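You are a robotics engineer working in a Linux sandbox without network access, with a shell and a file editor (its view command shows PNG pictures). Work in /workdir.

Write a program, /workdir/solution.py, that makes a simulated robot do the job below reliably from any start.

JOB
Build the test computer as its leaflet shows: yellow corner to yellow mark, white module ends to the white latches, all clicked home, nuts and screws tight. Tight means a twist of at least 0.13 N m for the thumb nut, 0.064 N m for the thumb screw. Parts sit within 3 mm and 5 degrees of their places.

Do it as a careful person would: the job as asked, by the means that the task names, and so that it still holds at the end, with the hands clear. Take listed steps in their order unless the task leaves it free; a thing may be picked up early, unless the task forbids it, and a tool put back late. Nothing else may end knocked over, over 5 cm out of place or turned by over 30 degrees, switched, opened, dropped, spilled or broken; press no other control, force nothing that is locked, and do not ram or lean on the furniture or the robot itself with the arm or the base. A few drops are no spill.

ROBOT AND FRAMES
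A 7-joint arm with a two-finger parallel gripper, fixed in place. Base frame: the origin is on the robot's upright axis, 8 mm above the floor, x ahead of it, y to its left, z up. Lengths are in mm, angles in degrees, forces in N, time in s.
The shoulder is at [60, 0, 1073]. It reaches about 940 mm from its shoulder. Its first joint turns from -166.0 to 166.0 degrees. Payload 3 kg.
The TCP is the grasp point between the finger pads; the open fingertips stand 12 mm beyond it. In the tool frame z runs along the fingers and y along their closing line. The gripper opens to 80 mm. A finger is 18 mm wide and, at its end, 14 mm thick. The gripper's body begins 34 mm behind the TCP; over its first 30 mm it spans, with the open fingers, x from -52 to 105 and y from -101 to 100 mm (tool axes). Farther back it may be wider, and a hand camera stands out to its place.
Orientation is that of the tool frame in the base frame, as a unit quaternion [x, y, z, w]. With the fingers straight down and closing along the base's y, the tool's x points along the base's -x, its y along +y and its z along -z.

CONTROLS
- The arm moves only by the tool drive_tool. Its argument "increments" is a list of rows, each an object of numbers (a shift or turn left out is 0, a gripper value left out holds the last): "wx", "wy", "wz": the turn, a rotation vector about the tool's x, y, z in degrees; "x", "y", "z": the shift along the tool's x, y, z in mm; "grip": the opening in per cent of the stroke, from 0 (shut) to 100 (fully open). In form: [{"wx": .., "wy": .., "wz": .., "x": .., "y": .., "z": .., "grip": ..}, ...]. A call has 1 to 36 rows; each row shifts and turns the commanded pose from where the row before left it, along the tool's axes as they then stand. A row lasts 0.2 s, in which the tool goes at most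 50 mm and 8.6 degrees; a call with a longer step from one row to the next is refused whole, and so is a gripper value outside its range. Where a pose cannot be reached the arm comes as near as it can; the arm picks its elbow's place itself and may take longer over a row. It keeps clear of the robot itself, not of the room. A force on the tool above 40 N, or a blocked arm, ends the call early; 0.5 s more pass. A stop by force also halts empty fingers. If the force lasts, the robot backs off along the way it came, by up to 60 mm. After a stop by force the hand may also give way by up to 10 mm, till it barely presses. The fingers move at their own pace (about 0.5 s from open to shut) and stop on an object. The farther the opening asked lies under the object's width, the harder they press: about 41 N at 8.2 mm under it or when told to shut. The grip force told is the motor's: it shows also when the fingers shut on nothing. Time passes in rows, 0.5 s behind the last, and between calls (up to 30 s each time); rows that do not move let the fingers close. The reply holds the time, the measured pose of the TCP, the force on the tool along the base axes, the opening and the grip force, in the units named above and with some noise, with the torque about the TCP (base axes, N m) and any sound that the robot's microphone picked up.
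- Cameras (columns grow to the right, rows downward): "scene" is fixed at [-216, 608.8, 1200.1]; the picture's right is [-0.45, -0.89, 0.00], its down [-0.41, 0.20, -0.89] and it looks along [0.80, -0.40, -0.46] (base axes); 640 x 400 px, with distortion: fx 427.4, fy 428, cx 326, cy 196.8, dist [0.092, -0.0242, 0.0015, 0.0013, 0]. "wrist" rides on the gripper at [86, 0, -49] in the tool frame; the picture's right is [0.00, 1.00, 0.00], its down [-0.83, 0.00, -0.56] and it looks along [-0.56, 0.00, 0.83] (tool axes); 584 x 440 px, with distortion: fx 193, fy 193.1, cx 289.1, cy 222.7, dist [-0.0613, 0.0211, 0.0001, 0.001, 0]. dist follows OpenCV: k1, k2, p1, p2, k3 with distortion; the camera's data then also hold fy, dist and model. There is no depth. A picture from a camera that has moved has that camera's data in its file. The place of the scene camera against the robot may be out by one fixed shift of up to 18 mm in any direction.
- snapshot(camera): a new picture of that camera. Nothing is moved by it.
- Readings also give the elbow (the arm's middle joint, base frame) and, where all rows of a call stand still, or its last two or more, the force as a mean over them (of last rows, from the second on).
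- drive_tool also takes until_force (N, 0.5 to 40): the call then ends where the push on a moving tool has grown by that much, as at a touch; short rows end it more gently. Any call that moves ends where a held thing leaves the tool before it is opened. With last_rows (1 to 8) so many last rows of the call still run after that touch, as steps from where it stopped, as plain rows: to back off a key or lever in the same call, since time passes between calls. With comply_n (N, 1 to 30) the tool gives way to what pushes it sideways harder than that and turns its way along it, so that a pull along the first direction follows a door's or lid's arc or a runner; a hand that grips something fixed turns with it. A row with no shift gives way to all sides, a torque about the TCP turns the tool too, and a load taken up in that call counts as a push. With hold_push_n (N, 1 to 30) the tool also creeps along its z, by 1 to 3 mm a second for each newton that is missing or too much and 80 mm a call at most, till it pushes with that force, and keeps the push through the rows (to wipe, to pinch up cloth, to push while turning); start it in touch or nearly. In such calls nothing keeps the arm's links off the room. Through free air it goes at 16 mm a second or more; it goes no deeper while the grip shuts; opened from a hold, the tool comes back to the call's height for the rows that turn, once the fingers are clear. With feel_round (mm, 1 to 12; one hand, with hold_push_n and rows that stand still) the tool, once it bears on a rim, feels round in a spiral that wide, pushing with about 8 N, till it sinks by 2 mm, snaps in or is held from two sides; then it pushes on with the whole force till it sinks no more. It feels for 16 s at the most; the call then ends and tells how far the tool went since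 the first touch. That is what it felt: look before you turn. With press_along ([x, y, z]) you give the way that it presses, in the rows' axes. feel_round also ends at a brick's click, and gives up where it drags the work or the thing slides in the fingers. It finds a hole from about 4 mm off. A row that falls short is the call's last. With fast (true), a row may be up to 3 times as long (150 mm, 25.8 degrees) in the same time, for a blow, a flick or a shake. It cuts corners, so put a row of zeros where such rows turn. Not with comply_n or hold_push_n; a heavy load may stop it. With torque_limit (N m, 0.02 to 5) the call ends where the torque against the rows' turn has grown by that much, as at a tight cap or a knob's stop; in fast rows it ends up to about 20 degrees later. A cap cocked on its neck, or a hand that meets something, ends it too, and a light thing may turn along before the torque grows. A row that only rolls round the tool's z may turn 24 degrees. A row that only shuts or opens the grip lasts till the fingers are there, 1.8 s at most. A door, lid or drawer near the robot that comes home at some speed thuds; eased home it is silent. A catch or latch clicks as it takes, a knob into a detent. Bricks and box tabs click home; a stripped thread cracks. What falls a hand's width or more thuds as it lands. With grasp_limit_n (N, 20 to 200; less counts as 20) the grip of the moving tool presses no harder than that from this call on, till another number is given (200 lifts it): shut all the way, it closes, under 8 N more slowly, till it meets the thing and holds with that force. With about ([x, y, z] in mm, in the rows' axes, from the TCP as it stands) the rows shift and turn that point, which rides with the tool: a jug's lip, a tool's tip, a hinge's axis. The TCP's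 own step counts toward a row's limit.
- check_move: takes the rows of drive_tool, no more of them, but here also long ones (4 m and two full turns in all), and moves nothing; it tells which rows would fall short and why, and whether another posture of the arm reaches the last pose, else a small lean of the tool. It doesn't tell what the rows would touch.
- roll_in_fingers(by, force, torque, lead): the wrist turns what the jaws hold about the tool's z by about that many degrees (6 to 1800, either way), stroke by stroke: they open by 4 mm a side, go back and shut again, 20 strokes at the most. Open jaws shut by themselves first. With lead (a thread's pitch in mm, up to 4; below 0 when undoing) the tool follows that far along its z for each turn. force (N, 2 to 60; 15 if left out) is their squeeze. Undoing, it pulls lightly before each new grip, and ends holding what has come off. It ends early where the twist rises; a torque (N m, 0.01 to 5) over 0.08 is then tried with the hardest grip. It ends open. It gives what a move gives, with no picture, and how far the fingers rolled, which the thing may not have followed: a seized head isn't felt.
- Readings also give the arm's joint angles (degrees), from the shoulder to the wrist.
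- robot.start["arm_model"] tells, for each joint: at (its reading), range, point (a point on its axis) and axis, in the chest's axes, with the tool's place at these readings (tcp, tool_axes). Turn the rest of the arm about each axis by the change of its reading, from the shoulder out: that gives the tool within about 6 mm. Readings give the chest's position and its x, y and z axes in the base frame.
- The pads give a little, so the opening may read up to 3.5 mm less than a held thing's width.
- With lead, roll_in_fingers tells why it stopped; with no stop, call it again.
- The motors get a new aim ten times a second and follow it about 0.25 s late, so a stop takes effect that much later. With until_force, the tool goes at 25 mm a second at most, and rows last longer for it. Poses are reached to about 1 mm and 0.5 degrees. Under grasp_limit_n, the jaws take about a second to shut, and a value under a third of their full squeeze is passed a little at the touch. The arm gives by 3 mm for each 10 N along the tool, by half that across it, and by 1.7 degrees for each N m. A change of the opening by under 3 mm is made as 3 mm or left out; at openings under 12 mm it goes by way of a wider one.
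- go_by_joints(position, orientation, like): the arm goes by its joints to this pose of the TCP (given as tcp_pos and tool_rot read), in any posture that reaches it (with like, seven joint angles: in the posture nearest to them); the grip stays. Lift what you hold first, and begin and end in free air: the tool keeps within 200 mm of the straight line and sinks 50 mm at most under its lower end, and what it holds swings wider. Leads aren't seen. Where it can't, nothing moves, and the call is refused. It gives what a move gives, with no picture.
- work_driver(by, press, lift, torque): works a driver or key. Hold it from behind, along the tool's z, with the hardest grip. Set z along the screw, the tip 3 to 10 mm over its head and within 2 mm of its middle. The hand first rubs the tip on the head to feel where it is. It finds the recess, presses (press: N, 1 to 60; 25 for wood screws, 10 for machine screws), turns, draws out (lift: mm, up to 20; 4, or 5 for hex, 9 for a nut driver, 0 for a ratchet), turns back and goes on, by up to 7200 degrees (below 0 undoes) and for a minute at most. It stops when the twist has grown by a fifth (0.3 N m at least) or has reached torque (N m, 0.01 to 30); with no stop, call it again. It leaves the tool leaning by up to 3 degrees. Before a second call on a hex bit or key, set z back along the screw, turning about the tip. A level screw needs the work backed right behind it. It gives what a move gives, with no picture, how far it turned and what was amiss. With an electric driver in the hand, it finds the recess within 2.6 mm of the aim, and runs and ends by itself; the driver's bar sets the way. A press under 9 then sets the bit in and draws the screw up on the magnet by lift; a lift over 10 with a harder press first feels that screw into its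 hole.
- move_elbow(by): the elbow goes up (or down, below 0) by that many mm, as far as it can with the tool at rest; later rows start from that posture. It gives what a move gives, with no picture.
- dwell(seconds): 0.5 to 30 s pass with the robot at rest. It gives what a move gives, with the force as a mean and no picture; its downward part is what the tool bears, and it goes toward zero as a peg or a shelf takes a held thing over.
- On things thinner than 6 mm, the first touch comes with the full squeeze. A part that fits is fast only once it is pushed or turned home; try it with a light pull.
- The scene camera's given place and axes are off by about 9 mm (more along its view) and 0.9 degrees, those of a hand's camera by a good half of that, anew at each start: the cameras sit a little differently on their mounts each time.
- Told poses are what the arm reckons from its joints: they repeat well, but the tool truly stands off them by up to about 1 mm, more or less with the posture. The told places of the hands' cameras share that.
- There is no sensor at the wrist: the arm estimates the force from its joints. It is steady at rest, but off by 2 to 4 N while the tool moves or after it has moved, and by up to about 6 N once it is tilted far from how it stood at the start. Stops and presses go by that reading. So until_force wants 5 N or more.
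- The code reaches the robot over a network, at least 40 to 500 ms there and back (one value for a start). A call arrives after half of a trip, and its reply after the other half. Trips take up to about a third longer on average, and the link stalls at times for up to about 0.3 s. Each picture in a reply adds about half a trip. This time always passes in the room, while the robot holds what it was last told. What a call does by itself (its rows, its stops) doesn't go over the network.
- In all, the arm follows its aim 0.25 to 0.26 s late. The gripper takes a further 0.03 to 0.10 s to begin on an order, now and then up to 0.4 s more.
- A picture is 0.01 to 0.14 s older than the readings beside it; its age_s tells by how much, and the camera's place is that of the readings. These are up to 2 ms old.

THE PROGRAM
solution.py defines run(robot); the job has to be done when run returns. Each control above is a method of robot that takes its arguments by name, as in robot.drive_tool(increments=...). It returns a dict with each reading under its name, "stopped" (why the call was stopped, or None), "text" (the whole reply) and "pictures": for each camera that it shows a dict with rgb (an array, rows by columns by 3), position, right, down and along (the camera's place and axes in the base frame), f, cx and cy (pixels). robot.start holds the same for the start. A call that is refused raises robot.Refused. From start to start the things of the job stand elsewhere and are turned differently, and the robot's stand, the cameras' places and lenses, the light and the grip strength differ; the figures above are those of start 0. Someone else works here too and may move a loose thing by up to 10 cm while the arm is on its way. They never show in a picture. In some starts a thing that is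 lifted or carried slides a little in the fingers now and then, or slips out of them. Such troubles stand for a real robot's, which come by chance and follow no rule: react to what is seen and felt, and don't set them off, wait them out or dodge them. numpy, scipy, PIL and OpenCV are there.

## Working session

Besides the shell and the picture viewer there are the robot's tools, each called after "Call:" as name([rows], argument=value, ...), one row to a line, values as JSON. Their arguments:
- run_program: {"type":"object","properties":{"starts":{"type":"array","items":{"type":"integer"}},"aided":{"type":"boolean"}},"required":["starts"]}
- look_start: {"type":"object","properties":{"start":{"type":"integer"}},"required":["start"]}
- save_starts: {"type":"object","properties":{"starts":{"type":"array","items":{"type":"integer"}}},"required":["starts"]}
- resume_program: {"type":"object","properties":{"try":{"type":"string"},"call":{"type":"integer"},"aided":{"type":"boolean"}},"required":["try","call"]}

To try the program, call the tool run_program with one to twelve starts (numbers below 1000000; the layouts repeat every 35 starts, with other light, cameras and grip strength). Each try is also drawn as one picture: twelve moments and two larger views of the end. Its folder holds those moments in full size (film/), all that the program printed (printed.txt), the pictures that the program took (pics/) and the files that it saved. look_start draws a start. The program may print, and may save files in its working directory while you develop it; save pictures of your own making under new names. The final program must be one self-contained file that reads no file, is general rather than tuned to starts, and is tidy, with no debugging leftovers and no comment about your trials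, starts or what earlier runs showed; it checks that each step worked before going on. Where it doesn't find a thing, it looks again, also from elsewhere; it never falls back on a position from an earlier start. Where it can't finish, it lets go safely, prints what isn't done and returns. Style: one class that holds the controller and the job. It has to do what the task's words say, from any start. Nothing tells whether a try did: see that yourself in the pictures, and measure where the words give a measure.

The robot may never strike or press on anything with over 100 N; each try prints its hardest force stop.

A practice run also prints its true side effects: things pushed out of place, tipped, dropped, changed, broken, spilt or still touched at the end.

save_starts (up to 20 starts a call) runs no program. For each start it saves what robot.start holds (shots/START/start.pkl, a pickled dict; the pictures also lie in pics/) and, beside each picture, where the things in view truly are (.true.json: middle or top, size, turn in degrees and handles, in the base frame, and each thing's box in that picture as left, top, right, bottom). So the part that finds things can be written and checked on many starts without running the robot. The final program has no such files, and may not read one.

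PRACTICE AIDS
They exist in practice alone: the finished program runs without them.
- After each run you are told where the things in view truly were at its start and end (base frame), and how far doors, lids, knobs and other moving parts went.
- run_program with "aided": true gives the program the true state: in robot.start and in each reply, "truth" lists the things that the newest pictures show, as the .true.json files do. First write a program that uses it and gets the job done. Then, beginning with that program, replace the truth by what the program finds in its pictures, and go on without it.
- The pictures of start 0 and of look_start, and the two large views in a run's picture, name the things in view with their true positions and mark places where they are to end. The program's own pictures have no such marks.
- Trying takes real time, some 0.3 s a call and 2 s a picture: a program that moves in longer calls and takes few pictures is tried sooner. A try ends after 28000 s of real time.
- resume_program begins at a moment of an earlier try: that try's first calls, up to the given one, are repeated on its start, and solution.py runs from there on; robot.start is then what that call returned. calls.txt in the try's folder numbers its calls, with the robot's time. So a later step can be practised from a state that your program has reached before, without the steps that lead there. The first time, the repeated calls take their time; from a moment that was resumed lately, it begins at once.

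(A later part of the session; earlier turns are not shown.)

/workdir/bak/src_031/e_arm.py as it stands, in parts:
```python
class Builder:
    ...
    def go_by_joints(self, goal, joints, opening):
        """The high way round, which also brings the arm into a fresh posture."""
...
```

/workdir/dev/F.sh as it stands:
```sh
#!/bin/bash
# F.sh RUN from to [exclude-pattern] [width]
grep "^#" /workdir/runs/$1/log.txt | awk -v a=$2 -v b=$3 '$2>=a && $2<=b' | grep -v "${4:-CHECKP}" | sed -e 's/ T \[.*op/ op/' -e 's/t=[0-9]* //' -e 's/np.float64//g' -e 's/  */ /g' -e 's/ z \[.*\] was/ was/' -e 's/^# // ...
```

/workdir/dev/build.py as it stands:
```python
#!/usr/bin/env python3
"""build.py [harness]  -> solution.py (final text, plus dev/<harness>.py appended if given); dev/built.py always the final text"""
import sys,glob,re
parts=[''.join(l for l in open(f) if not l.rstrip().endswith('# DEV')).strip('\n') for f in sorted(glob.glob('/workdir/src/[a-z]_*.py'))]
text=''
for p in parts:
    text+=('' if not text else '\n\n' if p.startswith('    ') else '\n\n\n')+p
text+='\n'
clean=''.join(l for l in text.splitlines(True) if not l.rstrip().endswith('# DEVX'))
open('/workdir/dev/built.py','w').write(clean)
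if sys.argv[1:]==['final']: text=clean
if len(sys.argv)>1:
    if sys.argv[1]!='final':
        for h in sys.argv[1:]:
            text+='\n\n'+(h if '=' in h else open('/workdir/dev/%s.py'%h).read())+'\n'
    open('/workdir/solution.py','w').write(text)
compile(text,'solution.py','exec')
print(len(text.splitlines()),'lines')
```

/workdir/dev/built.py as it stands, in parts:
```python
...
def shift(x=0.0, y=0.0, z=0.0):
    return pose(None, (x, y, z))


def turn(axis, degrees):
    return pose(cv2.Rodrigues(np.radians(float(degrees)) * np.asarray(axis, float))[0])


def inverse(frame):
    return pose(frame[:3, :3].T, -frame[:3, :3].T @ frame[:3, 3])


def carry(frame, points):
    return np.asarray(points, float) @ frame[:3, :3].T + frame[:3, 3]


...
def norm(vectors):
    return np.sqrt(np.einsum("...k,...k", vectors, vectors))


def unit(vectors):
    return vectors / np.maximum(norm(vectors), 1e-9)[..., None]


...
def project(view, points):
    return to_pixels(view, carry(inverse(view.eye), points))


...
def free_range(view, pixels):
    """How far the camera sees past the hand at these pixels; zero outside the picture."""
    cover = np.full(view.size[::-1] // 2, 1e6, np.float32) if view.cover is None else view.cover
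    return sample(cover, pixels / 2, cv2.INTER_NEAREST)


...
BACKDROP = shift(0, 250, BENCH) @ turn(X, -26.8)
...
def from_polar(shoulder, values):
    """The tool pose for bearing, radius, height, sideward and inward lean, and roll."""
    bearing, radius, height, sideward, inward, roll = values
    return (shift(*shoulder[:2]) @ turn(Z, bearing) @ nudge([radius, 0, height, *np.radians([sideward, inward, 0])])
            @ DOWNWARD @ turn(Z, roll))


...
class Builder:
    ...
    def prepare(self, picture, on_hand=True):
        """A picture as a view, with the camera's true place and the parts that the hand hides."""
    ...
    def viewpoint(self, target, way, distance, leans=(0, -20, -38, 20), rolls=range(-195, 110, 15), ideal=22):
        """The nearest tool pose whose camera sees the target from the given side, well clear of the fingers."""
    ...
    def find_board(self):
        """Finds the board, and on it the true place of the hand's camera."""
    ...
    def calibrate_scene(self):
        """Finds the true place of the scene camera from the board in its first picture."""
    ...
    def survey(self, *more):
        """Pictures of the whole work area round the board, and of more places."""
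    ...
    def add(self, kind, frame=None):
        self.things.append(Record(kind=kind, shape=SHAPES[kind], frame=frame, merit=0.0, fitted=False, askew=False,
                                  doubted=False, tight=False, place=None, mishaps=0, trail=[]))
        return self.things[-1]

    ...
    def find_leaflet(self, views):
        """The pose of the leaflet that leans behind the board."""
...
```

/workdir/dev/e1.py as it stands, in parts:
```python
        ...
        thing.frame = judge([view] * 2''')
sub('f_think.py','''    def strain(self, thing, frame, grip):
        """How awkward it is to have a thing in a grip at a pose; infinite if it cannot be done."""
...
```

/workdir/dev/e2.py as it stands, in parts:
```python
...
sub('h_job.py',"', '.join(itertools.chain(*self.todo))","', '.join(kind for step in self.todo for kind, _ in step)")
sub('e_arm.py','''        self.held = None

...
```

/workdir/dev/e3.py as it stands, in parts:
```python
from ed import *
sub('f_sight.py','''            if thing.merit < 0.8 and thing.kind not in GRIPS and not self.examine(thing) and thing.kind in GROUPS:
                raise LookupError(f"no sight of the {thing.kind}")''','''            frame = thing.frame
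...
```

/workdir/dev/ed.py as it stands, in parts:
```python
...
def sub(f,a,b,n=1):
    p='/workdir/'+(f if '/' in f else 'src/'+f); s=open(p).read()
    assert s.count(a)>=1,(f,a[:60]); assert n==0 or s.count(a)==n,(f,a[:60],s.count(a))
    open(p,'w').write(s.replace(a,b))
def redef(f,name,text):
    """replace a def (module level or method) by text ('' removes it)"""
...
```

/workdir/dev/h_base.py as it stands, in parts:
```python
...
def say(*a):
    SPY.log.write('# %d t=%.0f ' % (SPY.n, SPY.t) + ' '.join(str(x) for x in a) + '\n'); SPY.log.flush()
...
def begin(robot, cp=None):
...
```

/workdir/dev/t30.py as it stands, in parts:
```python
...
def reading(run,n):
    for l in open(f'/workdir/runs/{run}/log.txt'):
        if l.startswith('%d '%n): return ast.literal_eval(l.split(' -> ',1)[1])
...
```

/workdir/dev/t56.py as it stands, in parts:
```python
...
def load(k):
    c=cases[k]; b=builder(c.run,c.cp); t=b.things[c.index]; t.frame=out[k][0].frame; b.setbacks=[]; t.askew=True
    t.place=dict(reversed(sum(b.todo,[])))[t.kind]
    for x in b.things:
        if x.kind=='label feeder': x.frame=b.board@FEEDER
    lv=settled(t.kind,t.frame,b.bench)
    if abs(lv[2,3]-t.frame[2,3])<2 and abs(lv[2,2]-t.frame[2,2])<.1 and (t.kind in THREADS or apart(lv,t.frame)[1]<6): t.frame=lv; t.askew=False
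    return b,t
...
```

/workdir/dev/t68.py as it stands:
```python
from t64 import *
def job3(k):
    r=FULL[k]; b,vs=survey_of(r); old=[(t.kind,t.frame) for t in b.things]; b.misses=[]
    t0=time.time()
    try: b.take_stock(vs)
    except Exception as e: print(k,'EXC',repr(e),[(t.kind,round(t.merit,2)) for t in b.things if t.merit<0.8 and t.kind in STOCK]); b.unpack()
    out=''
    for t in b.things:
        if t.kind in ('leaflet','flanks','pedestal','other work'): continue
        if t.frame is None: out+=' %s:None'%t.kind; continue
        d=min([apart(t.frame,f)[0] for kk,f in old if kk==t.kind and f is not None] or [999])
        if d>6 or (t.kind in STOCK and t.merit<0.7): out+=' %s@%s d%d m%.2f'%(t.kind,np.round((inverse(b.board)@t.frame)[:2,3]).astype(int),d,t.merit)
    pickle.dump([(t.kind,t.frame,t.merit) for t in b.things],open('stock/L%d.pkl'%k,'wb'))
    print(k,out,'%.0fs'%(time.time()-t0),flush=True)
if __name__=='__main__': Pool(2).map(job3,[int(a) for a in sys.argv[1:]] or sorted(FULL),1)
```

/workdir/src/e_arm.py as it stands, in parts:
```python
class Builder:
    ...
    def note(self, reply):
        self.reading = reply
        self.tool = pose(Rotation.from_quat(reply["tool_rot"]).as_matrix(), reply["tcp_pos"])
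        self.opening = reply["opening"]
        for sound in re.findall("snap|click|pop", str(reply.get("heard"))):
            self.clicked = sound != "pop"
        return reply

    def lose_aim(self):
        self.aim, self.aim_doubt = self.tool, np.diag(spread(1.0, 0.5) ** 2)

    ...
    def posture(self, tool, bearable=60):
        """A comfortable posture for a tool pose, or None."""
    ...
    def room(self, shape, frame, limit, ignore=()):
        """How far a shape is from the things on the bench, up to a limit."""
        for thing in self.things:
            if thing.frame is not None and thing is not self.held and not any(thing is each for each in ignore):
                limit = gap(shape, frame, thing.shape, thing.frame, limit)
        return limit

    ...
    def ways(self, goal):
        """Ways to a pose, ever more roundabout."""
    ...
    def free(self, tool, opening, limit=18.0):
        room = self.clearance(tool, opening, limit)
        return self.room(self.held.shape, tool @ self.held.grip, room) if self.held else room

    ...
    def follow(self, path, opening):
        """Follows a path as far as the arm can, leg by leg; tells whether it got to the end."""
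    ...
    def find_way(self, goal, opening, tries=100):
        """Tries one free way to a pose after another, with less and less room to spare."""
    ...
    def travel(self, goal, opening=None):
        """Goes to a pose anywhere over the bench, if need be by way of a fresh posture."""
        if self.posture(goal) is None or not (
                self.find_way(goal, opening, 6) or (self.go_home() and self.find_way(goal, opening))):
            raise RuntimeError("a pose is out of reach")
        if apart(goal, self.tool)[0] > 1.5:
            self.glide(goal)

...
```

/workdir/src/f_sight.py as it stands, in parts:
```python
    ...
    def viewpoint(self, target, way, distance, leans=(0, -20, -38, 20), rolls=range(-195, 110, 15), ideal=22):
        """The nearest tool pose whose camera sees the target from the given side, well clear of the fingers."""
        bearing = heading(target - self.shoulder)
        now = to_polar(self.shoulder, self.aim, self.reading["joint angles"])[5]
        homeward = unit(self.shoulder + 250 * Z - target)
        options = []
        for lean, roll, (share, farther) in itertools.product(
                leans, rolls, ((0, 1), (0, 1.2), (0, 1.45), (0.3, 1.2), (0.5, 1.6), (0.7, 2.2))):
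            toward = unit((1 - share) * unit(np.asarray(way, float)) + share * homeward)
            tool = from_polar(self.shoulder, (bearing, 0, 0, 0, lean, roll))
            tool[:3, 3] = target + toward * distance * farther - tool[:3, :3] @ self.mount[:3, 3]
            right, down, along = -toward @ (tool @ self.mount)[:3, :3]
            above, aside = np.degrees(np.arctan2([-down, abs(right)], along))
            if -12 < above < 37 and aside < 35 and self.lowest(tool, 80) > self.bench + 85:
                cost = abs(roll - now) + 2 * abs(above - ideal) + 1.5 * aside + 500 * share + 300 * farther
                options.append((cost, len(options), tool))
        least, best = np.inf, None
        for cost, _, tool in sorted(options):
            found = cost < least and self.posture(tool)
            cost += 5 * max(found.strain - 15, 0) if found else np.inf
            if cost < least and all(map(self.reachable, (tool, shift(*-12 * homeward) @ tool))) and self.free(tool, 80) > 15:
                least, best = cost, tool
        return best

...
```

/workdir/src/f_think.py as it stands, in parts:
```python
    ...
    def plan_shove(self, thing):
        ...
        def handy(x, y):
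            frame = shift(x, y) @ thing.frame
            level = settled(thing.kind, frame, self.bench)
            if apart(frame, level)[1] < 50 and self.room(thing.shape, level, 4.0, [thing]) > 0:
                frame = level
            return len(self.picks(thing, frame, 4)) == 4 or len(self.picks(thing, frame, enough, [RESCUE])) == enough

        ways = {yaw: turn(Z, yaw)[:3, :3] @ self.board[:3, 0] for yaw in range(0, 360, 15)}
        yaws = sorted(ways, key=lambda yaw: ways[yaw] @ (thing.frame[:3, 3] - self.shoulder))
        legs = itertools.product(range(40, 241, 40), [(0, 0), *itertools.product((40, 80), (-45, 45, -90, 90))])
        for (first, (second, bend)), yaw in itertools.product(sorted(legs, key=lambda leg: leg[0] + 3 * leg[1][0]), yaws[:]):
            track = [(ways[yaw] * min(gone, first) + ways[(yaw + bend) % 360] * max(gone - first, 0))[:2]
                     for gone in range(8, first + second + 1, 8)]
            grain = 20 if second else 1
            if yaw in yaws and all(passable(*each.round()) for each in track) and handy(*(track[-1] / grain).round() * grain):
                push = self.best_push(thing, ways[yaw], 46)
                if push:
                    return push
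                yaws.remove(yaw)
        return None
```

```bash
cd /workdir && bash dev/F.sh 041_start149 955 1075 "WAY" 330 | sed -E 's/row [0-9, ]+\(/(/; s/another posture of the arm reaches the last pose/AP/' | cut -c1-130 | awk 'NR<14 || NR>48'; grep -E "^(95[4-9]|96[0-9]|103[0-9]|104[0-9]|105[0-9]) " runs/041_start149/log.txt | grep -v check_move | grep -o "^[0-9]* \|go_by\|'tcp_pos': [^]]*\]\|'joint angles': [^]]*\]" | paste -sd' ' | sed 's/\] \([0-9]\)/]\n\1/g' | cut -c1-200; bash dev/F.sh 041_start166 415 440 "WAY" 200 | cut -c1-150 | tail -12
```

```text
955 close thumb screw 1.43 [-229.4 -156.8 -15.1] ypr [-17.2 90. 38.2]
955 PLAN thumb screw move 142 [-8.3 0. 17.1] ypr [ 0. 76. 0.] -> [-212.8 -152.2 -14.7] ypr [-19.3 90. 172.6]
956 SHORT 33 (row 15: joint 6, 7 at its end (1 is at the shoulder); short by 2.0 mm and 7.0 
959 SHORT 21 (row 3: joint 6, 7 at its end (1 is at the shoulder); short by 2.0 mm and 4.0 degrees;
960 SHORT 20 (row 2: joint 6, 7 at its end (1 is at the shoulder); short by 2.0 mm and 4.0 degrees; anot
961 SHORT 20 (row 4: joint 6, 7 at its end (1 is at the shoulder); short by 2.0 mm and 6.0 degrees; anothe
962 SHORT 21 (row 2: joint 6, 7 at its end (1 is at the shoulder); short by 1.0 mm and 8.0 degrees; anot
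963 SHORT 20 (row 1: joint 6, 7 at its end (1 is at the shoulder); short by 6.0 mm and 1.0 degrees; a
964 SHORT 23 (row 1: joint 6, 7 at its end (1 is at the shoulder); short by 11.0 mm and 0.0 d
964 GO HOME
965 SHORT 6 (row 1: joint 6, 7 at its end (1 is at the shoulder); short by 20.0 mm and 2.0 degrees; another posture of the arm rea
966 SHORT 6 (row 1: joint 6, 7 at its end (1 is at the shoulder); short by 20.0 mm and 1.0 degrees; another posture of the arm rea
967 SHORT 8 (row 2: joint 6, 7 at its end (1 is at the shoulder); short by 17.0 mm and 2.0 degrees; another posture of the arm rea
1005 SHORT 16 (row 6: joint 5, 6, 7 at its end (1 is at the shoulder); short by 8.0 mm and 3.0 degrees; another posture of th
1008 SHORT 13 (row 3: joint 5, 6, 7 at its end (1 is at the shoulder); short by 8.0 mm and 3.0 degrees; another posture of the a
1009 SHORT 12 (row 1: joint 6, 7 at its end (1 is at the shoulder); short by 12.0 mm and 0.0 degrees; another posture of the arm r
1010 SHORT 13 (row 1: joint 6, 7 at its end (1 is at the shoulder); short by 11.0 mm and 0.0 degrees; another posture of the arm r
1011 SHORT 14 (row 1: joint 6, 7 at its end (1 is at the shoulder); short by 11.0 mm and 0.0 degrees; another posture of the arm r
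1012 SHORT 17 (row 4: joint 6, 7 at its end (1 is at the shoulder); short by 11.0 mm and 8.0 degrees; another posture of the arm r
1013 SHORT 13 (row 5: joint 6, 7 at its end (1 is at the shoulder); short by 35.0 mm and 6.0 degrees; another posture of the arm r
1014 SHORT 15 (row 2: joint 6, 7 at its end (1 is at the shoulder); short by 3.0 mm and 2.0 degrees; another posture of the arm r
1015 SHORT 12 (row 1: joint 6, 7 at its end (1 is at the shoulder); short by 10.0 mm and 0.0 degrees; another posture of the arm r
1016 SHORT 19 (row 1: joint 6, 7 at its end (1 is at the shoulder); short by 11.0 mm and 0.0 degrees; another posture of the ar
1017 SHORT 18 (row 1: joint 6, 7 at its end (1 is at the shoulder); short by 11.0 mm and 0.0 degrees; another posture of the arm r
1018 SHORT 13 (row 4: joint 5, 6 at its end (1 is at the shoulder); short by 9.0 mm and 4.0 degrees; another posture of the arm re
1019 SHORT 13 (row 1: joint 6, 7 at its end (1 is at the shoulder); short by 11.0 mm and 0.0 degrees; another posture of the arm r
1020 SHORT 14 (row 3: joint 6, 7 at its end (1 is at the shoulder); short by 16.0 mm and 6.0 degrees; another posture of the arm r
1021 SHORT 14 (row 1: joint 6, 7 at its end (1 is at the shoulder); short by 11.0 mm and 0.0 degrees; another posture of the arm r
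1022 SHORT 17 (row 1: joint 6, 7 at its end (1 is at the shoulder); short by 11.0 mm and 0.0 degrees; another post
1023 SHORT 15 (row 7: joint 6, 7 at its end (1 is at the shoulder); short by 15.0 mm and 6.0 degrees; another posture of the arm r
1026 SHORT 11 (row 3: joint 6, 7 at its end (1 is at the shoulder); short by 15.0 mm and 6.0 degrees; another posture of the arm r
1027 SHORT 16 (row 3: joint 6, 7 at its end (1 is at the shoulder); short by 17.0 mm and 7.0 degrees; another posture of the
1028 SHORT 13 (row 1: joint 6, 7 at its end (1 is at the shoulder); short by 11.0 mm and 1.0 degrees; another posture of the arm r
1029 SHORT 18 (row 9: joint 5, 6 at its end (1 is at the shoulder); short by 4.0 mm and 1.0 degrees; another posture of the arm re
1032 SHORT 12 (row 3: joint 5, 6 at its end (1 is at the shoulder); short by 4.0 mm and 1.0 degrees; another posture of the arm re
1033 SHORT 20 (row 7: joint 5, 6 at its end (1 is at the shoulder); short by 13.0 mm and 4.0 degrees; another posture of the
1036 SHORT 16 (row 3: joint 5, 6 at its end (1 is at the shoulder); short by 13.0 mm and 4.0 degrees; another posture of the ar
1036 MISHAP a pose is out of reach ['carry_out', 'pick', 'travel']
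1037 CHECKPOINT move done
1038 SHORT 9 (row 6: joint 5, 6 at its end (1 is at the shoulder); short by 19.0 mm and 3.0 degrees; AP)
1041 SHORT 6 (row 3: joint 5, 6 at its end (1 is at the shoulder); short by 19.0 mm and 3.0 degrees; AP)
1042 SHORT 6 (row 3: joint 5, 6 at its end (1 is at the shoulder); short by 22.0 mm and 4.0 degrees; AP)
1043 SHORT 8 (row 4: joint 5, 6 at its end (1 is at the shoulder); short by 3.0 mm and 1.0 degrees; AP
1044 SHORT 7 (row 4: joint 5, 6 at its end (1 is at the shoulder); short by 11.0 mm and 2.0 degrees; AP)
1045 SHORT 8 (row 4: joint 5, 6 at its end (1 is at the shoulder); short by 33.0 mm and 6.0 degrees; AP)
1046 SHORT 10 (row 4: joint 5, 6 at its end (1 is at the shoulder); short by 31.0 mm and 5.0 degrees; another posture of the arm r
1046 GO HOME
1047 SHORT 5 (row 2: joint 5, 6 at its end (1 is at the shoulder); short by 20.0 mm and 7.0 degrees; another posture of the arm re
1048 SHORT 5 (row 2: joint 5, 6 at its end (1 is at the shoulder); short by 19.0 mm and 7.0 degrees; another posture of the arm re
1049 SHORT 5 (row 2: joint 5, 6 at its end (1 is at the shoulder); short by 21.0 mm and 7.0 degrees; another posture of the arm re
1050 SHORT 7 (row 2: joint 5, 6, 7 at its end (1 is at the shoulder); short by 14.0 mm and 3.0 degrees; another posture of the arm
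1051 SHORT 7 (row 3: joint 5, 6, 7 at its end (1 is at the shoulder); short by 16.0 mm and 7.0 degrees; another posture of the arm
1052 SHORT 7 (row 2: joint 5, 6 at its end (1 is at the shoulder); short by 16.0 mm and 5.0 degrees; another posture of the arm re
1053 SHORT 10 (row 3: joint 5, 6 at its end (1 is at the shoulder); short by 8.0 mm and 5.0 degrees; another posture of the arm re
1054 SHORT 8 (row 2: joint 5, 6 at its end (1 is at the shoulder); short by 20.0 mm and 8.0 degrees; another posture of the arm re
1055 SHORT 9 (row 3: joint 6, 7 at its end (1 is at the shoulder); short by 12.0 mm and 4.0 degrees; another posture of the arm re
1056 SHORT 13 (row 1: joint 5, 6 at its end (1 is at the shoulder); short by 4.0 mm and 1.0 degrees; another posture of the arm re
1057 SHORT 12 (row 4: joint 5, 6 at its end (1 is at the shoulder); short by 20.0 mm and 8.0 degrees; another posture of the arm r
1058 SHORT 10 (row 4: joint 5, 6 at its end (1 is at the shoulder); short by 13.0 mm and 4.0 degrees; another posture of the arm r
1059 SHORT 12 (row 2: joint 5, 6 at its end (1 is at the shoulder); short by 16.0 mm and 4.0 degrees; another posture of the arm r
1060 SHORT 9 (row 2: joint 5, 6 at its end (1 is at the shoulder); short by 10.0 mm and 3.0 degrees; another posture of the arm re
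1061 SHORT 12 (row 5: joint 5, 6 at its end (1 is at the shoulder); short by 5.0 mm and 1.0 degrees; another posture of the arm re
1062 SHORT 18 (row 2: joint 5, 6 at its end (1 is at the shoulder); short by 25.0 mm and 5.0 degrees; another posture of the arm 
1063 SHORT 15 (row 2: joint 5, 6 at its end (1 is at the shoulder); short by 9.0 mm and 0.0 degrees; another posture of the arm r
1064 SHORT 8 (row 2: joint 5, 6 at its end (1 is at the shoulder); short by 8.0 mm and 2.0 degrees; another posture of the arm rea
1065 SHORT 23 (row 2: joint 5, 6 at its end (1 is at the shoulder); short by 23.0 mm and 4.0 degrees; another posture
1066 SHORT 10 (row 5: joint 5, 6 at its end (1 is at the shoulder); short by 28.0 mm and 7.0 degrees; another posture of the arm r
1067 SHORT 13 (row 3: joint 6, 7 at its end (1 is at the shoulder); short by 7.0 mm and 2.0 degrees; another posture of the arm re
1068 SHORT 11 (row 4: joint 5, 6 at its end (1 is at the shoulder); short by 8.0 mm and 3.0 degrees; another posture of the arm re
1069 SHORT 11 (row 4: joint 6 at its end (1 is at the shoulder); short by 3.0 mm and 1.0 degrees; another posture of the arm reach
1070 SHORT 9 (row 2: joint 5, 6 at its end (1 is at the shoulder); short by 15.0 mm and 8.0 degrees; another posture of the arm re
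1071 SHORT 10 (row 2: joint 5, 6 at its end (1 is at the shoulder); short by 7.0 mm and 2.0 degrees; another posture of the arm re
1072 SHORT 17 (row 9: joint 6, 7 at its end (1 is at the shoulder); short by 8.0 mm and 3.0 degrees; another posture of the arm re
1075 SHORT 11 (row 3: joint 6, 7 at its end (1 is at the shoulder); short by 8.0 mm and 3.0 degrees; another posture of the arm re
954  'tcp_pos': [159.5, 397.7, 852.9] 'joint angles': [33.3, 18.2, 58.8, 150.1, 91.2, -22.2, -60.6]
955  957  'tcp_pos': [171.7, 371.9, 871.7] 'joint angles': [31.0, 22.0, 54.3, 134.1, 137.5, -32.6, -191.2]
958  'tcp_pos': [171.7, 372.0, 871.7] 'joint angles': [42.7, 18.2, 40.0, 132.3, 148.8, -29.9, -202.4]
1030  'tcp_pos': [375.4, 306.8, 1048.5] 'joint angles': [-99.5, 28.5, 148.0, 151.3, 131.2, 1.6, -182.7]
1031  'tcp_pos': [375.0, 307.0, 1049.1] 'joint angles': [-109.3, 27.1, 158.4, 153.7, 123.1, 5.4, -170.8]
1034  'tcp_pos': [381.4, 240.0, 1060.3] 'joint angles': [-77.0, 61.1, 125.0, 152.3, 114.4, -26.6, -158.2]
1035  'tcp_pos': [381.6, 239.9, 1060.5] 'joint angles': [-84.4, 48.7, 121.4, 144.9, 152.0, -18.6, -197.7]
1037  'tcp_pos': [381.7, 239.9, 1060.5] 'joint angles': [-84.3, 48.8, 121.3, 144.9, 151.9, -18.7, -197.7]
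1039  'tcp_pos': [359.2, 330.7, 979.7] 'joint angles': [-43.8, 36.8, 99.6, 134.2, 136.1, -27.0, -175.2]
1040  'tcp_pos': [359.3, 330.6, 979.9] 'joint angles': [-44.4, 29.9, 94.9, 131.4, 154.9, -24.0, -194.3]
424 SHORT 3 row 3 (row 3: joint 1 at its end (1 is at the shoulder); short by 16.0 mm and 1.0 degrees; another posture of the arm reaches the last pos
425 SHORT 4 row 3 (row 3: joint 1 at its end (1 is at the shoulder); short by 39.0 mm and 3.0 degrees; another posture of the arm reaches the last pos
426 SHORT 6 row 4, 5 (row 4: joint 1 at its end (1 is at the shoulder); short by 5.0 mm and 3.0 degrees; another posture of the arm reaches the last p
427 SHORT 5 row 3 (row 3: joint 1 at its end (1 is at the shoulder); short by 10.0 mm and 2.0 degrees; another posture of the arm reaches the last pos
428 SHORT 7 row 4, 5 (row 4: joint 1 at its end (1 is at the shoulder); short by 14.0 mm and 7.0 degrees; another posture of the arm reaches the last 
429 SHORT 6 row 3, 4 (row 3: joint 1 at its end (1 is at the shoulder); short by 7.0 mm and 2.0 degrees; another posture of the arm reaches the last p
429 GO HOME
436 in hand thumb nut 16.8 False [(0.54, '-0.1 -0.1 -0.1d'), (0.53, '-0.2 -0.2 -0.1d')] ERR [ 0.1 -0.2 -1.6] yaw 179.0 tilt 0 was ERR [-0.2 -0.1 -1.6]
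436 base 0.37 [0.75 0.3 0.26]
438 CHECKPOINT over thumb nut
439 in hand thumb nut 16.8 False [(0.56, '-0.0 -0.0 0.0d'), (0.56, '-0.1 -0.1 0.0d')] ERR [-0.5 -0.1 -2.1] yaw 179.0 tilt 0 was ERR [-0.4 -0.2 -2.1] y
439 base 0.38 [0.67 0.23 0.18]
```

```bash
cd /workdir/dev && export OMP_NUM_THREADS=1 OPENBLAS_NUM_THREADS=1 && sed -n '/^def postures/,/^def to_polar/p' ../src/c_models.py | tail -22; python3 - <<'EOF'
import glob,re,numpy as np,pickle
print(pickle.load(open('/workdir/shots/0/start.pkl','rb'))['arm_model']['range'])
for f in sorted(glob.glob('/workdir/runs/04[01]_*/log.txt')):
    q=np.array([eval(m) for m in re.findall(r"'joint angles': (\[[^]]*\])",open(f).read())])
    bend=q[:,5]*np.cos(np.radians(q[:,4]))
    print(f.split('/')[3][9:],(bend<15).sum(),(bend<3).sum(),(abs(q[:,4])>100).sum(),(abs(q[:,2])>110).sum(),end='; ')
EOF
```

```text
    joints = np.degrees(np.column_stack([
        np.arctan2(-axis2[:, 0], axis2[:, 1]), angle(Z, axis3, axis2), angle(axis2, axis4, axis3), bend,
        angle(axis4, axis6, axis5), (angle(axis5, z, axis6) + 1.5) % (2 * np.pi) - 1.5, last]))
    slack = np.minimum(joints - limits[:, 0], limits[:, 1] - joints).min(1)
    real = (np.abs(stretch) < 1) & (np.abs(cosine[:, 0]) < 1) & (slack > 0)
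    swivel = np.degrees(angle(unit(np.cross(Z, wrist)), axis4, unit(wrist)))
    elbow = UPPER_ARM * axis3 + ELBOW_OFFSET * np.cross(axis4, axis3)
    return Record(joints=joints[real], slack=slack[real], swivel=swivel[real],
                  wrist=wrist[real] + shoulder, elbow=elbow[real] + shoulder)


DOWNWARD = pose(np.diag([-1.0, 1.0, -1.0]))


def from_polar(shoulder, values):
    """The tool pose for bearing, radius, height, sideward and inward lean, and roll."""
    bearing, radius, height, sideward, inward, roll = values
    return (shift(*shoulder[:2]) @ turn(Z, bearing) @ nudge([radius, 0, height, *np.radians([sideward, inward, 0])])
            @ DOWNWARD @ turn(Z, roll))


def to_polar(shoulder, tool, joints):
[[-164.0, 164.0], [-99.0, 99.0], [-164.0, 164.0], [6.0, 174.0], [-164.0, 164.0], [-33.0, 179.0], [-209.0, 119.0]]
141 92 32 13 0; 144 85 31 1 230; 147 91 31 0 0; 150 76 24 1 78; 152 102 41 13 0; 157 56 29 13 0; 169 119 60 4 0; 174 47 21 10 0; 142 133 72 15 0; 149 147 76 28 6; 154 89 39 13 0; 160 63 29 0 0; 161 57 25 4 0; 163 83 27 10 0; 165 96 35 5 0; 166 93 45 5 178; 171 57 43 24 0; 173 95 41 14 0; 
```

```bash
cd /workdir/dev && export OMP_NUM_THREADS=1 OPENBLAS_NUM_THREADS=1 && cat > e4.py <<'EOF'
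from ed import *
redef('e_arm.py','go_home','''
    def swing_up(self):
        """Raises the whole arm about the shoulder, which works even with the wrist at its stops; tells if it could."""
        arm, pivot = unit(self.aim[:3, 3] - self.shoulder), shift(*self.shoulder)
        path = [pivot @ turn(unit(np.cross(arm, Z)), angle) @ inverse(pivot) @ self.aim
                for angle in np.linspace(0, max(0, 6 - np.degrees(np.arcsin(arm[2]))), 24)]
        needed = min(self.free(self.aim, self.opening) - 0.5, 8)
        return all(self.free(tool, self.opening) > needed for tool in path) and self.follow(path, None)

    def go_home(self):
        """Rises clear of everything and takes a comfortable posture at home; tells whether it could."""
        say("GO HOME")  # DEVX
        home = self.home()
        if not (self.find_way(home, None, 5) or self.swing_up() or self.find_way(home, None)):
            return False
        with contextlib.suppress(self.robot.Refused):
            self.note(self.robot.go_by_joints(position=home[:3, 3].tolist(), like=self.posture(home).joints.tolist(),
                                              orientation=Rotation.from_matrix(home[:3, :3]).as_quat().tolist()))
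            self.lose_aim()
        return True
''')
sub('e_arm.py','(self.go_home() and self.find_way(goal, opening))','(self.go_home() and self.find_way(goal, opening, 20))')
sub('f_sight.py','''            cost += 5 * max(found.strain - 15, 0) if found else np.inf
''','''            cost += 5 * max(found.strain - 15, 0) + 2 * np.clip(18 - found.joints[5], 0, 25) if found else np.inf
''')
sub('f_think.py','''        yaws = sorted(ways, key=lambda yaw: ways[yaw] @ (thing.frame[:3, 3] - self.shoulder))
        legs = itertools.product(range(40, 241, 40), [(0, 0), *itertools.product((40, 80), (-45, 45, -90, 90))])
        for (first, (second, bend)), yaw in itertools.product(sorted(legs, key=lambda leg: leg[0] + 3 * leg[1][0]), yaws[:]):
''','''        costs = {yaw: 20 * way @ unit(thing.frame[:3, 3] - self.shoulder)
                 - 3 * self.room(thing.shape, shift(*46 * way) @ thing.frame, 35.0, [thing]) for yaw, way in ways.items()}
        legs = itertools.product(ways, range(40, 241, 40), [(0, 0), *itertools.product((40, 80), (-45, 45, -90, 90))])
        for yaw, first, (second, bend) in sorted(legs, key=lambda leg: costs[leg[0]] + leg[1] + 3 * leg[2][0]):
''')
sub('f_think.py','if yaw in yaws and all(','if yaw in costs and all(')
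sub('f_think.py','                yaws.remove(yaw)','                del costs[yaw]')
EOF
python3 e4.py; cd ..; python3 dev/build.py; cd dev; python3 t68.py > /dev/null; timeout 230 python3 t67.py 14 23
```

```text
2390 lines
23 hea>440 SHOVE(screw@[-104  193] [-44  12] op78 c256) 91s
14 gra>482 SHOVE(screw@[-48 181] [44 12] op71 c199) (thumb scr room 2.7) 123s
```

```bash
cd /workdir && cat src/a_geom.py | head -60; cat src/d_grips.py
```

```text
"""Builds the test computer: processor, heat sink, nuts, fan, modules, cards, screws, boot stick.

Lengths are in mm, angles in degrees unless a name says otherwise. A pose is a 4 x 4 matrix.
"""
import contextlib
import functools
import itertools
import re
from types import SimpleNamespace as Record

import cv2
import numpy as np
from scipy import ndimage, optimize
from scipy.spatial.transform import Rotation

cv2.setNumThreads(1)


# ---------------------------------------------------------------- poses

X, Y, Z = np.eye(3)


def pose(rotation=None, position=(0, 0, 0)):
    out = np.eye(4)
    if rotation is not None:
        out[:3, :3] = rotation
    out[:3, 3] = position
    return out


def shift(x=0.0, y=0.0, z=0.0):
    return pose(None, (x, y, z))


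def turn(axis, degrees):
    return pose(cv2.Rodrigues(np.radians(float(degrees)) * np.asarray(axis, float))[0])


def inverse(frame):
    return pose(frame[:3, :3].T, -frame[:3, :3].T @ frame[:3, 3])


def carry(frame, points):
    return np.asarray(points, float) @ frame[:3, :3].T + frame[:3, 3]


def nudge(step):
    """The pose for a shift (first three values) and a rotation vector in radians (last three)."""
    return pose(cv2.Rodrigues(np.array(step[3:], float))[0], step[:3])


def step_of(frame):
    return np.r_[frame[:3, 3], Rotation.from_matrix(frame[:3, :3]).as_rotvec()]


def adjoint(frame):
    """Converts small motions from the axes of a pose to those that it is given in."""
    out = np.zeros((6, 6))
    out[:3, :3] = out[3:, 3:] = frame[:3, :3]
# ---------------------------------------------------------------- grips

TIP, FINGER_WIDTH, HOVER, SLACK, SHUT = 12.0, 18.0, 38.0, 3.4, 0.15
FIT, MOVE, RESCUE = "fit", "move", "rescue"
AROUND = [turn(Z, yaw)[:3, 0] for yaw in range(0, 180, 30)]
LEANS = (0, -15, 15, -30, 30, -45, 45)


def pinches(use, point, closing, along, width, beyond, leans=(0,), spare=14.0, cost=0.0):
    """Grips on a point of a thing, from both sides, whose fingertips end a little beyond that point.

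    Each lean turns the tool about the closing line. use tells whether the part can be fitted so, or only moved.
    """
    grips = []
    for lean, roll in itertools.product(leans, (0, 180)):
        slope, side = np.tan(np.radians(abs(lean))), np.copysign(1, lean)
        chord = min(beyond * (slope + 1 / (slope + 1e-9)), FINGER_WIDTH * np.hypot(1, slope))
        tool = (pose(axes_from(along, np.cross(closing, along)), point)
                @ shift(side * (beyond * slope - chord / 2), 0, beyond) @ turn(Y, lean)
                @ shift(side * FINGER_WIDTH / 2, 0, -TIP) @ turn(Z, roll))
        grips.append(Record(use=use, tool=tool, width=width, opening=min(width + spare, 80.0), cost=cost))
    return grips


def card_grips(kind):
    """A card is fitted by its faces; lying, it is moved by its edges, its tab or its bracket."""
    top = SHAPES[kind].high[0, 2]
    middle, width, upper = (-5.95, 13.5, 56.8) if kind == "graphics card" else (0.0, 1.6, top)
    grips = [grip for depth, spare, cost in ((8, 12, 0), (5.5, 12, 25), (5.5, 6, 40))
             for grip in pinches(FIT, (middle, 0, upper - depth), X, -Z, width, depth, (0, -15, 15), spare, cost)]
    for grip in grips:
        grip.cost += 40 * (grip.tool[1, 0] > 0) + 200 * abs(grip.tool[1, 2])
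    for along in (X, -X):
        for y, (beyond, spare, cost) in itertools.product((20, 32, 0, 54, -20), ((7, 14, 0), (3.2, 14, 15), (2.2, 7, 50))):
            foot = 7.0 * (y > 42)
            grips += pinches(MOVE, (0, y, (foot + top) / 2), Z, along, top - foot, beyond, LEANS[:5], spare,
                             cost + abs(y - 20))
        grips += pinches(MOVE, (0, -36, top / 2), Z, along, top, 1.7, LEANS, 8, 160)
        grips += pinches(MOVE, (0, 90, 68.25), Z, along, 1.5, 5, LEANS, 10, 70)
        for z in (53, 40, 27, 17):
            grips += pinches(MOVE, (-6 * along[0], 77.75, z), Y, along, 1.5, 4, (0, -7, 7, *LEANS[1:5]), 8, 110)
    return grips


def sink_grips():
    """Far out, the heat sink is taken with the hand askew."""
    grips = pinches(FIT, (0, 0, 27), Y, -Z, 56, 8, spare=10)
    for (x, z), skew in itertools.product(((0, 26), (-15, 28), (15, 28), (-29, 30), (29, 30)), (0, -7, 7, -13, 13)):
        for grip in pinches(MOVE, (x, 0, z), Y, -Z, 56, 36 - z, LEANS, 16, 3 * abs(x) + 8 * abs(skew)):
            grip.tool = grip.tool @ turn(X, skew)
            grips.append(grip)
    return grips + [grip for y in (-44, 44) for grip in pinches(MOVE, (0, y, 5.2), X, -Z, 21.5, 4.2, LEANS, cost=150)]


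def module_grips():
    grips = [grip for lean in LEANS[:5]
             for grip in pinches(FIT, (0, 0, 34), X, -Z, 6, 3.8 + abs(lean) / 6, (lean,), 6, 3 * abs(lean))]
    return grips + [grip for along, y in itertools.product((X, -X), (0, -25, 25, -50, 50))
                    for grip in pinches(MOVE, (0, y, 19), Z, along, 38, 2.3, LEANS[:5], cost=abs(y))]


def stick_grips():
    grips = pinches(FIT, (0, 0, 36), Y, -Z, 8.4, 8, spare=10) + pinches(FIT, (0, 0, 36), X, -Z, 17.3, 8, cost=20)
    for side, (closing, along, width, beyond) in itertools.product((-1, 1), ((X, Y, 17.3, 3.4), (Y, X, 8.4, 7.3))):
        grips += pinches(FIT, (0, 0, 33), closing, side * along, width, beyond, (-49, 49, -68, 68), cost=20)
        for z, spare in itertools.product((28, 40, 16, 47), (14, 6)):
            grips += pinches(MOVE, (0, 0, z), closing, side * along, width, beyond, LEANS, spare, 3 * abs(z - 28) + 70 - 5 * spare)
        grips += pinches(MOVE, (0, 0, 22.2), Z, side * along, 44.4, beyond, LEANS[:5], 10, 90)
    return grips


def knob_grips(kind, head, middle):
    """Grips on a thumb nut or screw: from above, aslant so that it can be set upright, and any that move it.

    One that stands on its head is taken higher up. Far out, just the near rim of its two ends is pinched.
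    """
    length, beyond = SHAPES[kind].size[2], head / 2 - 1.2

    def across(angle, leans, spare, cost):
        closing, centre = turn(X, angle)[:3, 1], Z * (middle if abs(angle) < 45 else length / 2)
        points = outline(SHAPES[kind]) - centre
        span = points[np.abs(points @ np.cross(closing, X)) < FINGER_WIDTH / 2] @ closing
        return pinches(MOVE, centre + closing * (span.max() + span.min()) / 2, closing, X, np.ptp(span), beyond,
                       leans, spare, cost + {0: 0, 90: 20}.get(angle, 70))

    grips = [grip for closing in AROUND for grip in pinches(FIT, (0, 0, middle), closing, -Z, head, length - middle - 1.5)]
    grips += pinches(FIT, (0, 0, middle), Y, X, head, beyond, (49, 44))
    for angle, (spare, cost) in itertools.product((0, -20, 20, -35, 35, -55, 55, -72, 72, 90), ((14, 0), (6, 60))):
        grips += across(angle, (0, -14, 14, -26, 26, -37, 37, -48, 48, -58, 58), spare, cost)
    for grip in across(0, (-35, -45, -55), 14, 40):
        grip.tool[2, 3] = length - 1 - np.abs(grip.tool[2, :3]) @ (FINGER_WIDTH / 2, 0, TIP)
        grips.append(grip)
    for angle, short, skew in itertools.product((90, -76, 76), (0.3, 0.45, 0.57), (0, -4, 4)):
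        for grip in across(angle, (-36, 36, -45, 45), 10, 100 + 180 * short + 5 * abs(skew)):
            back = short * head * unit(grip.tool[:3, 2] * (0, 1, 1)) + X * abs(skew) / 3
            grip.tool = shift(*-back) @ grip.tool @ turn(X, skew)
            grips.append(grip)
    return grips


def rescue_grips(kind):
    """Grips from all sides, also shallow and askew, for a part that has fallen and lies anyhow."""
    shape, grips = SHAPES[kind], []
    for (closing, axis, across), side, share, skew, short in itertools.product(
            itertools.permutations((X, Y, Z)), (-1, 1), (0, -0.36, 0.36), (0, -16, 16, -30, 30), (0.8, 3.4)):
        closing, along = carry(turn(across, skew), [closing, side * axis])
        offset = across @ (shape.middle + share * shape.size)
        points = outline(shape)[np.abs(outline(shape) @ across - offset) < FINGER_WIDTH / 2]
        front, length = min(points @ along), np.ptp(points @ along)
        depth = (length if length < (25 if skew else 10) else 10) - short
        span = points[points @ along < front + depth] @ closing
        if depth > 2.4 and np.ptp(span) < 70 and abs(skew) * length < 750 and (across @ shape.size > 35 or not share):
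            point = across * offset + along * (front + depth / 2) + closing * (span.min() + span.max()) / 2
            grips += pinches(RESCUE, point, closing, along, np.ptp(span), depth / 2, LEANS, 9,
                             220 + 80 * abs(share) + 4 * abs(skew) + 25 * short)
    return grips


GRIPS = {
    "processor": [grip for closing in (X, Y) for beyond, cost in ((2.2, 0), (1.2, 30))
                  for grip in pinches(FIT, (0, 0, 1.5), closing, -Z, 37.5, beyond, spare=9, cost=cost)],
    "heat sink": sink_grips(),
    "cooler fan": [grip for closing, width in ((X, 60), (Y, 50)) for use, leans in ((FIT, (0,)), (MOVE, LEANS[1:]))
                   for grip in pinches(use, (0, 0, 9), closing, -Z, width, 6, leans, 10)],
    "memory module": module_grips(),
    "boot stick": stick_grips(),
    "thumb nut": knob_grips("thumb nut", 17.7, 23),
    "thumb screw": knob_grips("thumb screw", 13.5, 19.2),
    **{kind: card_grips(kind) for kind in CARD_SLOTS},
}
GRIPS = {kind: [grip for grip in sorted(grips if "thumb" in kind else grips + rescue_grips(kind), key=lambda grip: grip.cost)
                if gap(SHAPES[kind], np.eye(4), hand_shape(grip.opening), grip.tool, 1.0) > 0.3]
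         for kind, grips in GRIPS.items()}


def lying(kind, tilt):
    """The pose in which a card or module lies on one of its sides."""
    frames = resting(kind, *(tilt @ turn(Z, pitch) for pitch in np.arange(-4, 4.1, 0.2)))
    return min(frames, key=lambda frame: carry(frame, SHAPES[kind].middle)[2])


RESTS = {kind: [lying(kind, tilt) for tilt in FLAT] if kind in CARD_SLOTS or kind == "memory module" else TRAITS[kind].rests
         for kind in GRIPS}


def settled(kind, frame, level):
    """The nearest pose in which a part rests on a level."""
    rest = max(RESTS[kind], key=lambda rest: rest[2, 2] * frame[2, 2] + (
        np.sqrt(abs((1 - rest[2, 2] ** 2) * (1 - frame[2, 2] ** 2))) if kind in THREADS else rest[2, :2] @ frame[2, :2]))
    axis = 2 if abs(rest[2, 2]) < 0.5 else 0
    middle = carry(frame, SHAPES[kind].middle)
    return shift(*middle[:2], level) @ turn(Z, heading(frame[:, axis]) - heading(rest[:, axis])) @ rest


def tipped(kind):
    """Poses from which a part tips onto a side that it rests on, each with its cost; upside down is the last resort."""
    options = [(400, resting(kind, ON_HEAD)[0])] * (kind in ("processor", "heat sink", "cooler fan"))
    for rest, axis, angle in itertools.product(RESTS[kind], (X, Y), range(-60, 61, 15)):
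        frame, steeper = resting(kind, turn(axis, angle) @ rest, turn(axis, 1.3 * angle) @ rest)
        if carry(steeper - frame, SHAPES[kind].middle)[2] >= 0:
            options.append((3 * abs(angle) + 200 * (rest[2, 2] < -0.9), frame))
    return options


def on_its_head(thing):
    return thing.kind in THREADS and thing.frame[2, 2] < -0.7


def overhanging(kind):
    """Poses, from the bench's front edge, in which a card or module lies with just a grip's depth over it."""
    grip = max((grip for grip in GRIPS[kind] if grip.use == FIT), key=lambda grip: grip.tool[2, 3])
    tips = carry(grip.tool, [(side * FINGER_WIDTH / 2, 0, TIP) for side in (-1, 1)])
    frames = []
    for flat, skew in itertools.product(RESTS[kind], (0, -12, 12, -24, 24)):
        frame = turn(Z, skew - 90 - heading(flat[:, 2])) @ flat
        frame = shift(-carry(frame, tips)[:, 0].mean(), -carry(frame, tips)[:, 1].max() - 3) @ frame
        if frame[1, 1] > -0.01:
            frames.append(frame)
    return frames


# How a part goes in. Heights over its seat: to come in at, at which it meets it and at which it stops. Then how far
# it has to sink to be surely in, how far aside the rim can be felt, how many places to try, the push in N,
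# the half length of a slot, and the turn after which it fits again.
ENTRIES = {kind: Record(**dict(zip("high mouth stop sunk rim tries push half symmetry".split(), values))) for kind, values in {
    "processor": (25, 2.0, 0, 1.3, 0, 13, 5, 0, 360), "heat sink": (36, 17, 0, 14, 0, 19, 6, 0, 180),
    "cooler fan": (25, 5, 0, 2.7, 0, 13, 32, 0, 180), "boot stick": (35, 10.4, 0, 1.2, 3.5, 13, 32, 0, 180),
    "thumb nut": (40, 14.0, 5.0, 6.5, 4, 25, 5, 0, 20), "thumb screw": (40, 7.7, 4.9, 2.2, 6.5, 35, 4, 0, 20),
    "memory module": (45, 7, 0, 0, 0, 0, 32, 66.5, 360),
    **{kind: (75, 7, 0.5, 0, 0, 0, 32, 42, 360) for kind in CARD_SLOTS}}.items()}

# How a thread is done up: the height of the hand over the seat, the jaws' opening, the turn in one go, the turn
# right after setting it on (both nuts are run down before either is tightened, so the heat sink stays level),
# and the twists in N m that it must and that it should get.
THREADS = {"thumb nut": Record(height=34.8, opening=24, stroke=56, run=2128, twists=(0.145, 0.175)),
           "thumb screw": Record(height=27.5, opening=24, stroke=900, run=3600, twists=(0.085, 0.11))}

# The leaflet's steps, as kinds of parts and their places; within a step the kinds may come in any order.
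STEPS = [[("processor", SOCKET)], [("heat sink", SINK_SEAT)], [("thumb nut", (x, y, 15.0)) for x, y in STUDS],
         [("cooler fan", FAN_SEAT)], [("memory module", slot) for slot in MODULE_SLOTS], list(CARD_SLOTS.items()),
         [("thumb screw", (x, y, 64.7)) for x, y in SCREW_HOLES], [("boot stick", PORT)]]
```

```bash
cd /workdir && cat > dev/h_x8.py <<'EOF'
def run(robot):
    b = begin(robot); b.find_board(); b.add("pedestal", shift(*b.shoulder))
    for values in ((75, 390, b.bench + 60, 0, 0, 100), (45, 740, b.bench + 110, 0, 0, 0)):
        try:
            b.travel(from_polar(b.shoulder, values))
            print('at', b.reading['tcp_pos'], b.reading['joint angles'])
            print('swing', b.swing_up(), b.reading['tcp_pos'], b.reading['joint angles'])
            keep, b.find_way = b.find_way, lambda *a: False
            print('home', b.go_home(), b.reading['tcp_pos'], b.reading['joint angles'])
            b.find_way = keep
        except RuntimeError as e: print('ERR', e)
EOF
python3 dev/build.py h_base h_x8
```

```text
2468 lines
```

Call:
run_program(starts=[149], aided=true)

```text
start 149: the program ran to its end; ended at 62 s after 35 calls; force stops 0; side effects: none; picture: runs/042_start149/film.png
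truly, at the start (base frame, mm): processor middle [531.0, -13.0, 753.0], turned -29.0 degrees; heat sink middle [867.0, 99.0, 758.0], turned -81.0 degrees; thumb nut middle [601.0, 409.0, 747.0], turned 12.0 degrees; thumb nut middle [708.0, -142.0, 747.0], turned -43.0 degrees; cooler fan middle [751.0, -66.0, 746.0], turned -101.0 degrees; long memory module middle [639.0, 163.0, 763.0], turned -51.0 degrees; long memory module middle [656.0, 142.0, 763.0], turned -51.0 degrees; long memory module middle [672.0, 122.0, 763.0], turned -51.0 degrees; long memory module middle [688.0, 102.0, 763.0], turned -51.0 degrees; graphics card middle [448.0, 561.0, 749.0], turned 111.0 degrees; network card middle [152.0, 497.0, 747.0], turned 163.0 degrees; sound card middle [453.0, 654.0, 744.0], turned -4.0 degrees; thumb screw middle [278.0, 404.0, 745.0], turned 24.0 degrees; thumb screw middle [188.0, 324.0, 745.0], turned 77.0 degrees; thumb screw middle [397.0, 479.0, 745.0], turned -96.0 degrees; boot stick middle [696.0, -5.0, 765.0], turned -40.0 degrees
truly, at the end (base frame, mm): processor middle [531.0, -13.0, 753.0], turned -29.0 degrees; heat sink middle [867.0, 99.0, 758.0], turned -81.0 degrees; thumb nut middle [601.0, 409.0, 747.0], turned 12.0 degrees; thumb nut middle [708.0, -142.0, 747.0], turned -43.0 degrees; cooler fan middle [751.0, -66.0, 746.0], turned -101.0 degrees; long memory module middle [639.0, 163.0, 763.0], turned -51.0 degrees; long memory module middle [656.0, 142.0, 763.0], turned -51.0 degrees; long memory module middle [672.0, 122.0, 763.0], turned -51.0 degrees; long memory module middle [688.0, 102.0, 763.0], turned -51.0 degrees; graphics card middle [448.0, 561.0, 749.0], turned 111.0 degrees; network card middle [152.0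, 497.0, 747.0], turned 163.0 degrees; sound card middle [453.0, 654.0, 744.0], turned -4.0 degrees; thumb screw middle [278.0, 404.0, 745.0], turned 24.0 degrees; thumb screw middle [188.0, 324.0, 745.0], turned 77.0 degrees; thumb screw middle [397.0, 479.0, 745.0], turned -96.0 degrees; boot stick middle [696.0, -5.0, 765.0], turned -40.0 degrees
at [160.9, 377.2, 798.0] [65.0, 12.1, 8.0, 156.6, -9.0, 11.5, 106.5]
swing True [183.2, 458.8, 1122.8] [68.8, -29.4, 7.9, 156.5, 11.8, 11.6, 91.6]
home True [224.3, 451.3, 1072.9] [71.4, -11.6, -1.4, 131.4, -0.2, 59.9, -44.8]
at [582.7, 522.6, 847.8] [52.6, 50.0, -10.4, 76.8, 9.7, 54.4, -4.9]
swing True [603.9, 543.6, 1153.5] [54.6, 27.1, -12.6, 76.7, 7.1, 54.2, -3.7]
home True [399.4, 338.8, 1073.4] [45.5, -11.7, -0.5, 131.4, 0.0, 60.2, -45.2]
```

```bash
cd /workdir && ls v | head -40; ls runs | head -20 | tr '\n' ' '; grep -il leaflet dev/*.py | head -20 | tr '\n' ' '
```

```text
a.png
b.png
c.png
sc0.png
sc12.png
sc18.png
sc24.png
sc30.png
sc6.png
003_start2 004_start2 005_start2 006_start4 007_start4 008_start4 009_start1 009_start2 010_start0 010_start10 010_start11 010_start12 010_start13 010_start3 010_start4 010_start5 010_start6 010_start7 010_start8 010_start9 dev/built.py dev/e2.py dev/t14.py dev/t32.py dev/t34.py dev/t64.py dev/t65.py dev/t67.py dev/t68.py dev/t69.py 
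```

```bash
cd /workdir && cat > dev/h_x8.py <<'EOF'
def run(robot):
    b = begin(robot); b.find_board(); b.calibrate_scene(); b.views += b.survey()
    F = b.find_leaflet(b.views); b.things[1:] = []; b.add("pedestal", shift(*b.shoulder)); b.add("leaflet", F); b.add("flanks", b.board @ BACKDROP)
    xs, zs = np.arange(-210, 210, 0.3), np.arange(297, 0, -0.3)
    P = carry(F, np.stack(np.meshgrid(xs, [0.0], zs, indexing='ij'), -1)[:, 0].transpose(1, 0, 2).reshape(-1, 3))
    best = np.zeros(len(P)); out = np.zeros((len(P), 3), np.uint8)
    for z in (50, 140, 235):
        for x in (-150, -50, 50, 150):
            tool = b.viewpoint(carry(F, (x, 0, z)), -F[:3, 1] + 0.15 * Z, 105, leans=(0, 20, 35, -20), rolls=range(-30, 31, 15), ideal=8)
            if tool is None: print('none', x, z); continue
            try: b.travel(tool, 80)
            except RuntimeError as e: print(e); continue
            pic = b.robot.snapshot(camera='wrist')['pictures']['wrist']; v = b.prepare(pic)
            for k in range(0, len(P), 30000):
                p = P[k:k + 30000]; px = project(v, p); t = v.eye[:3, 3] - p
                w = (free_range(v, px) > 500) * np.maximum(-(t @ F[:3, 1]), 0) / norm(t) ** 3
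                c = cv2.remap(pic['rgb'], px[:, None].astype(np.float32), None, cv2.INTER_CUBIC)[:, 0]
                m = np.flatnonzero(w > best[k:k + 30000]); best[k + m] = w[m]; out[k + m] = c[m]
    cv2.imwrite('leaflet_ortho.png', out.reshape(len(zs), len(xs), 3)[..., ::-1])
EOF
python3 dev/build.py h_base h_x8
```

```text
2476 lines
```

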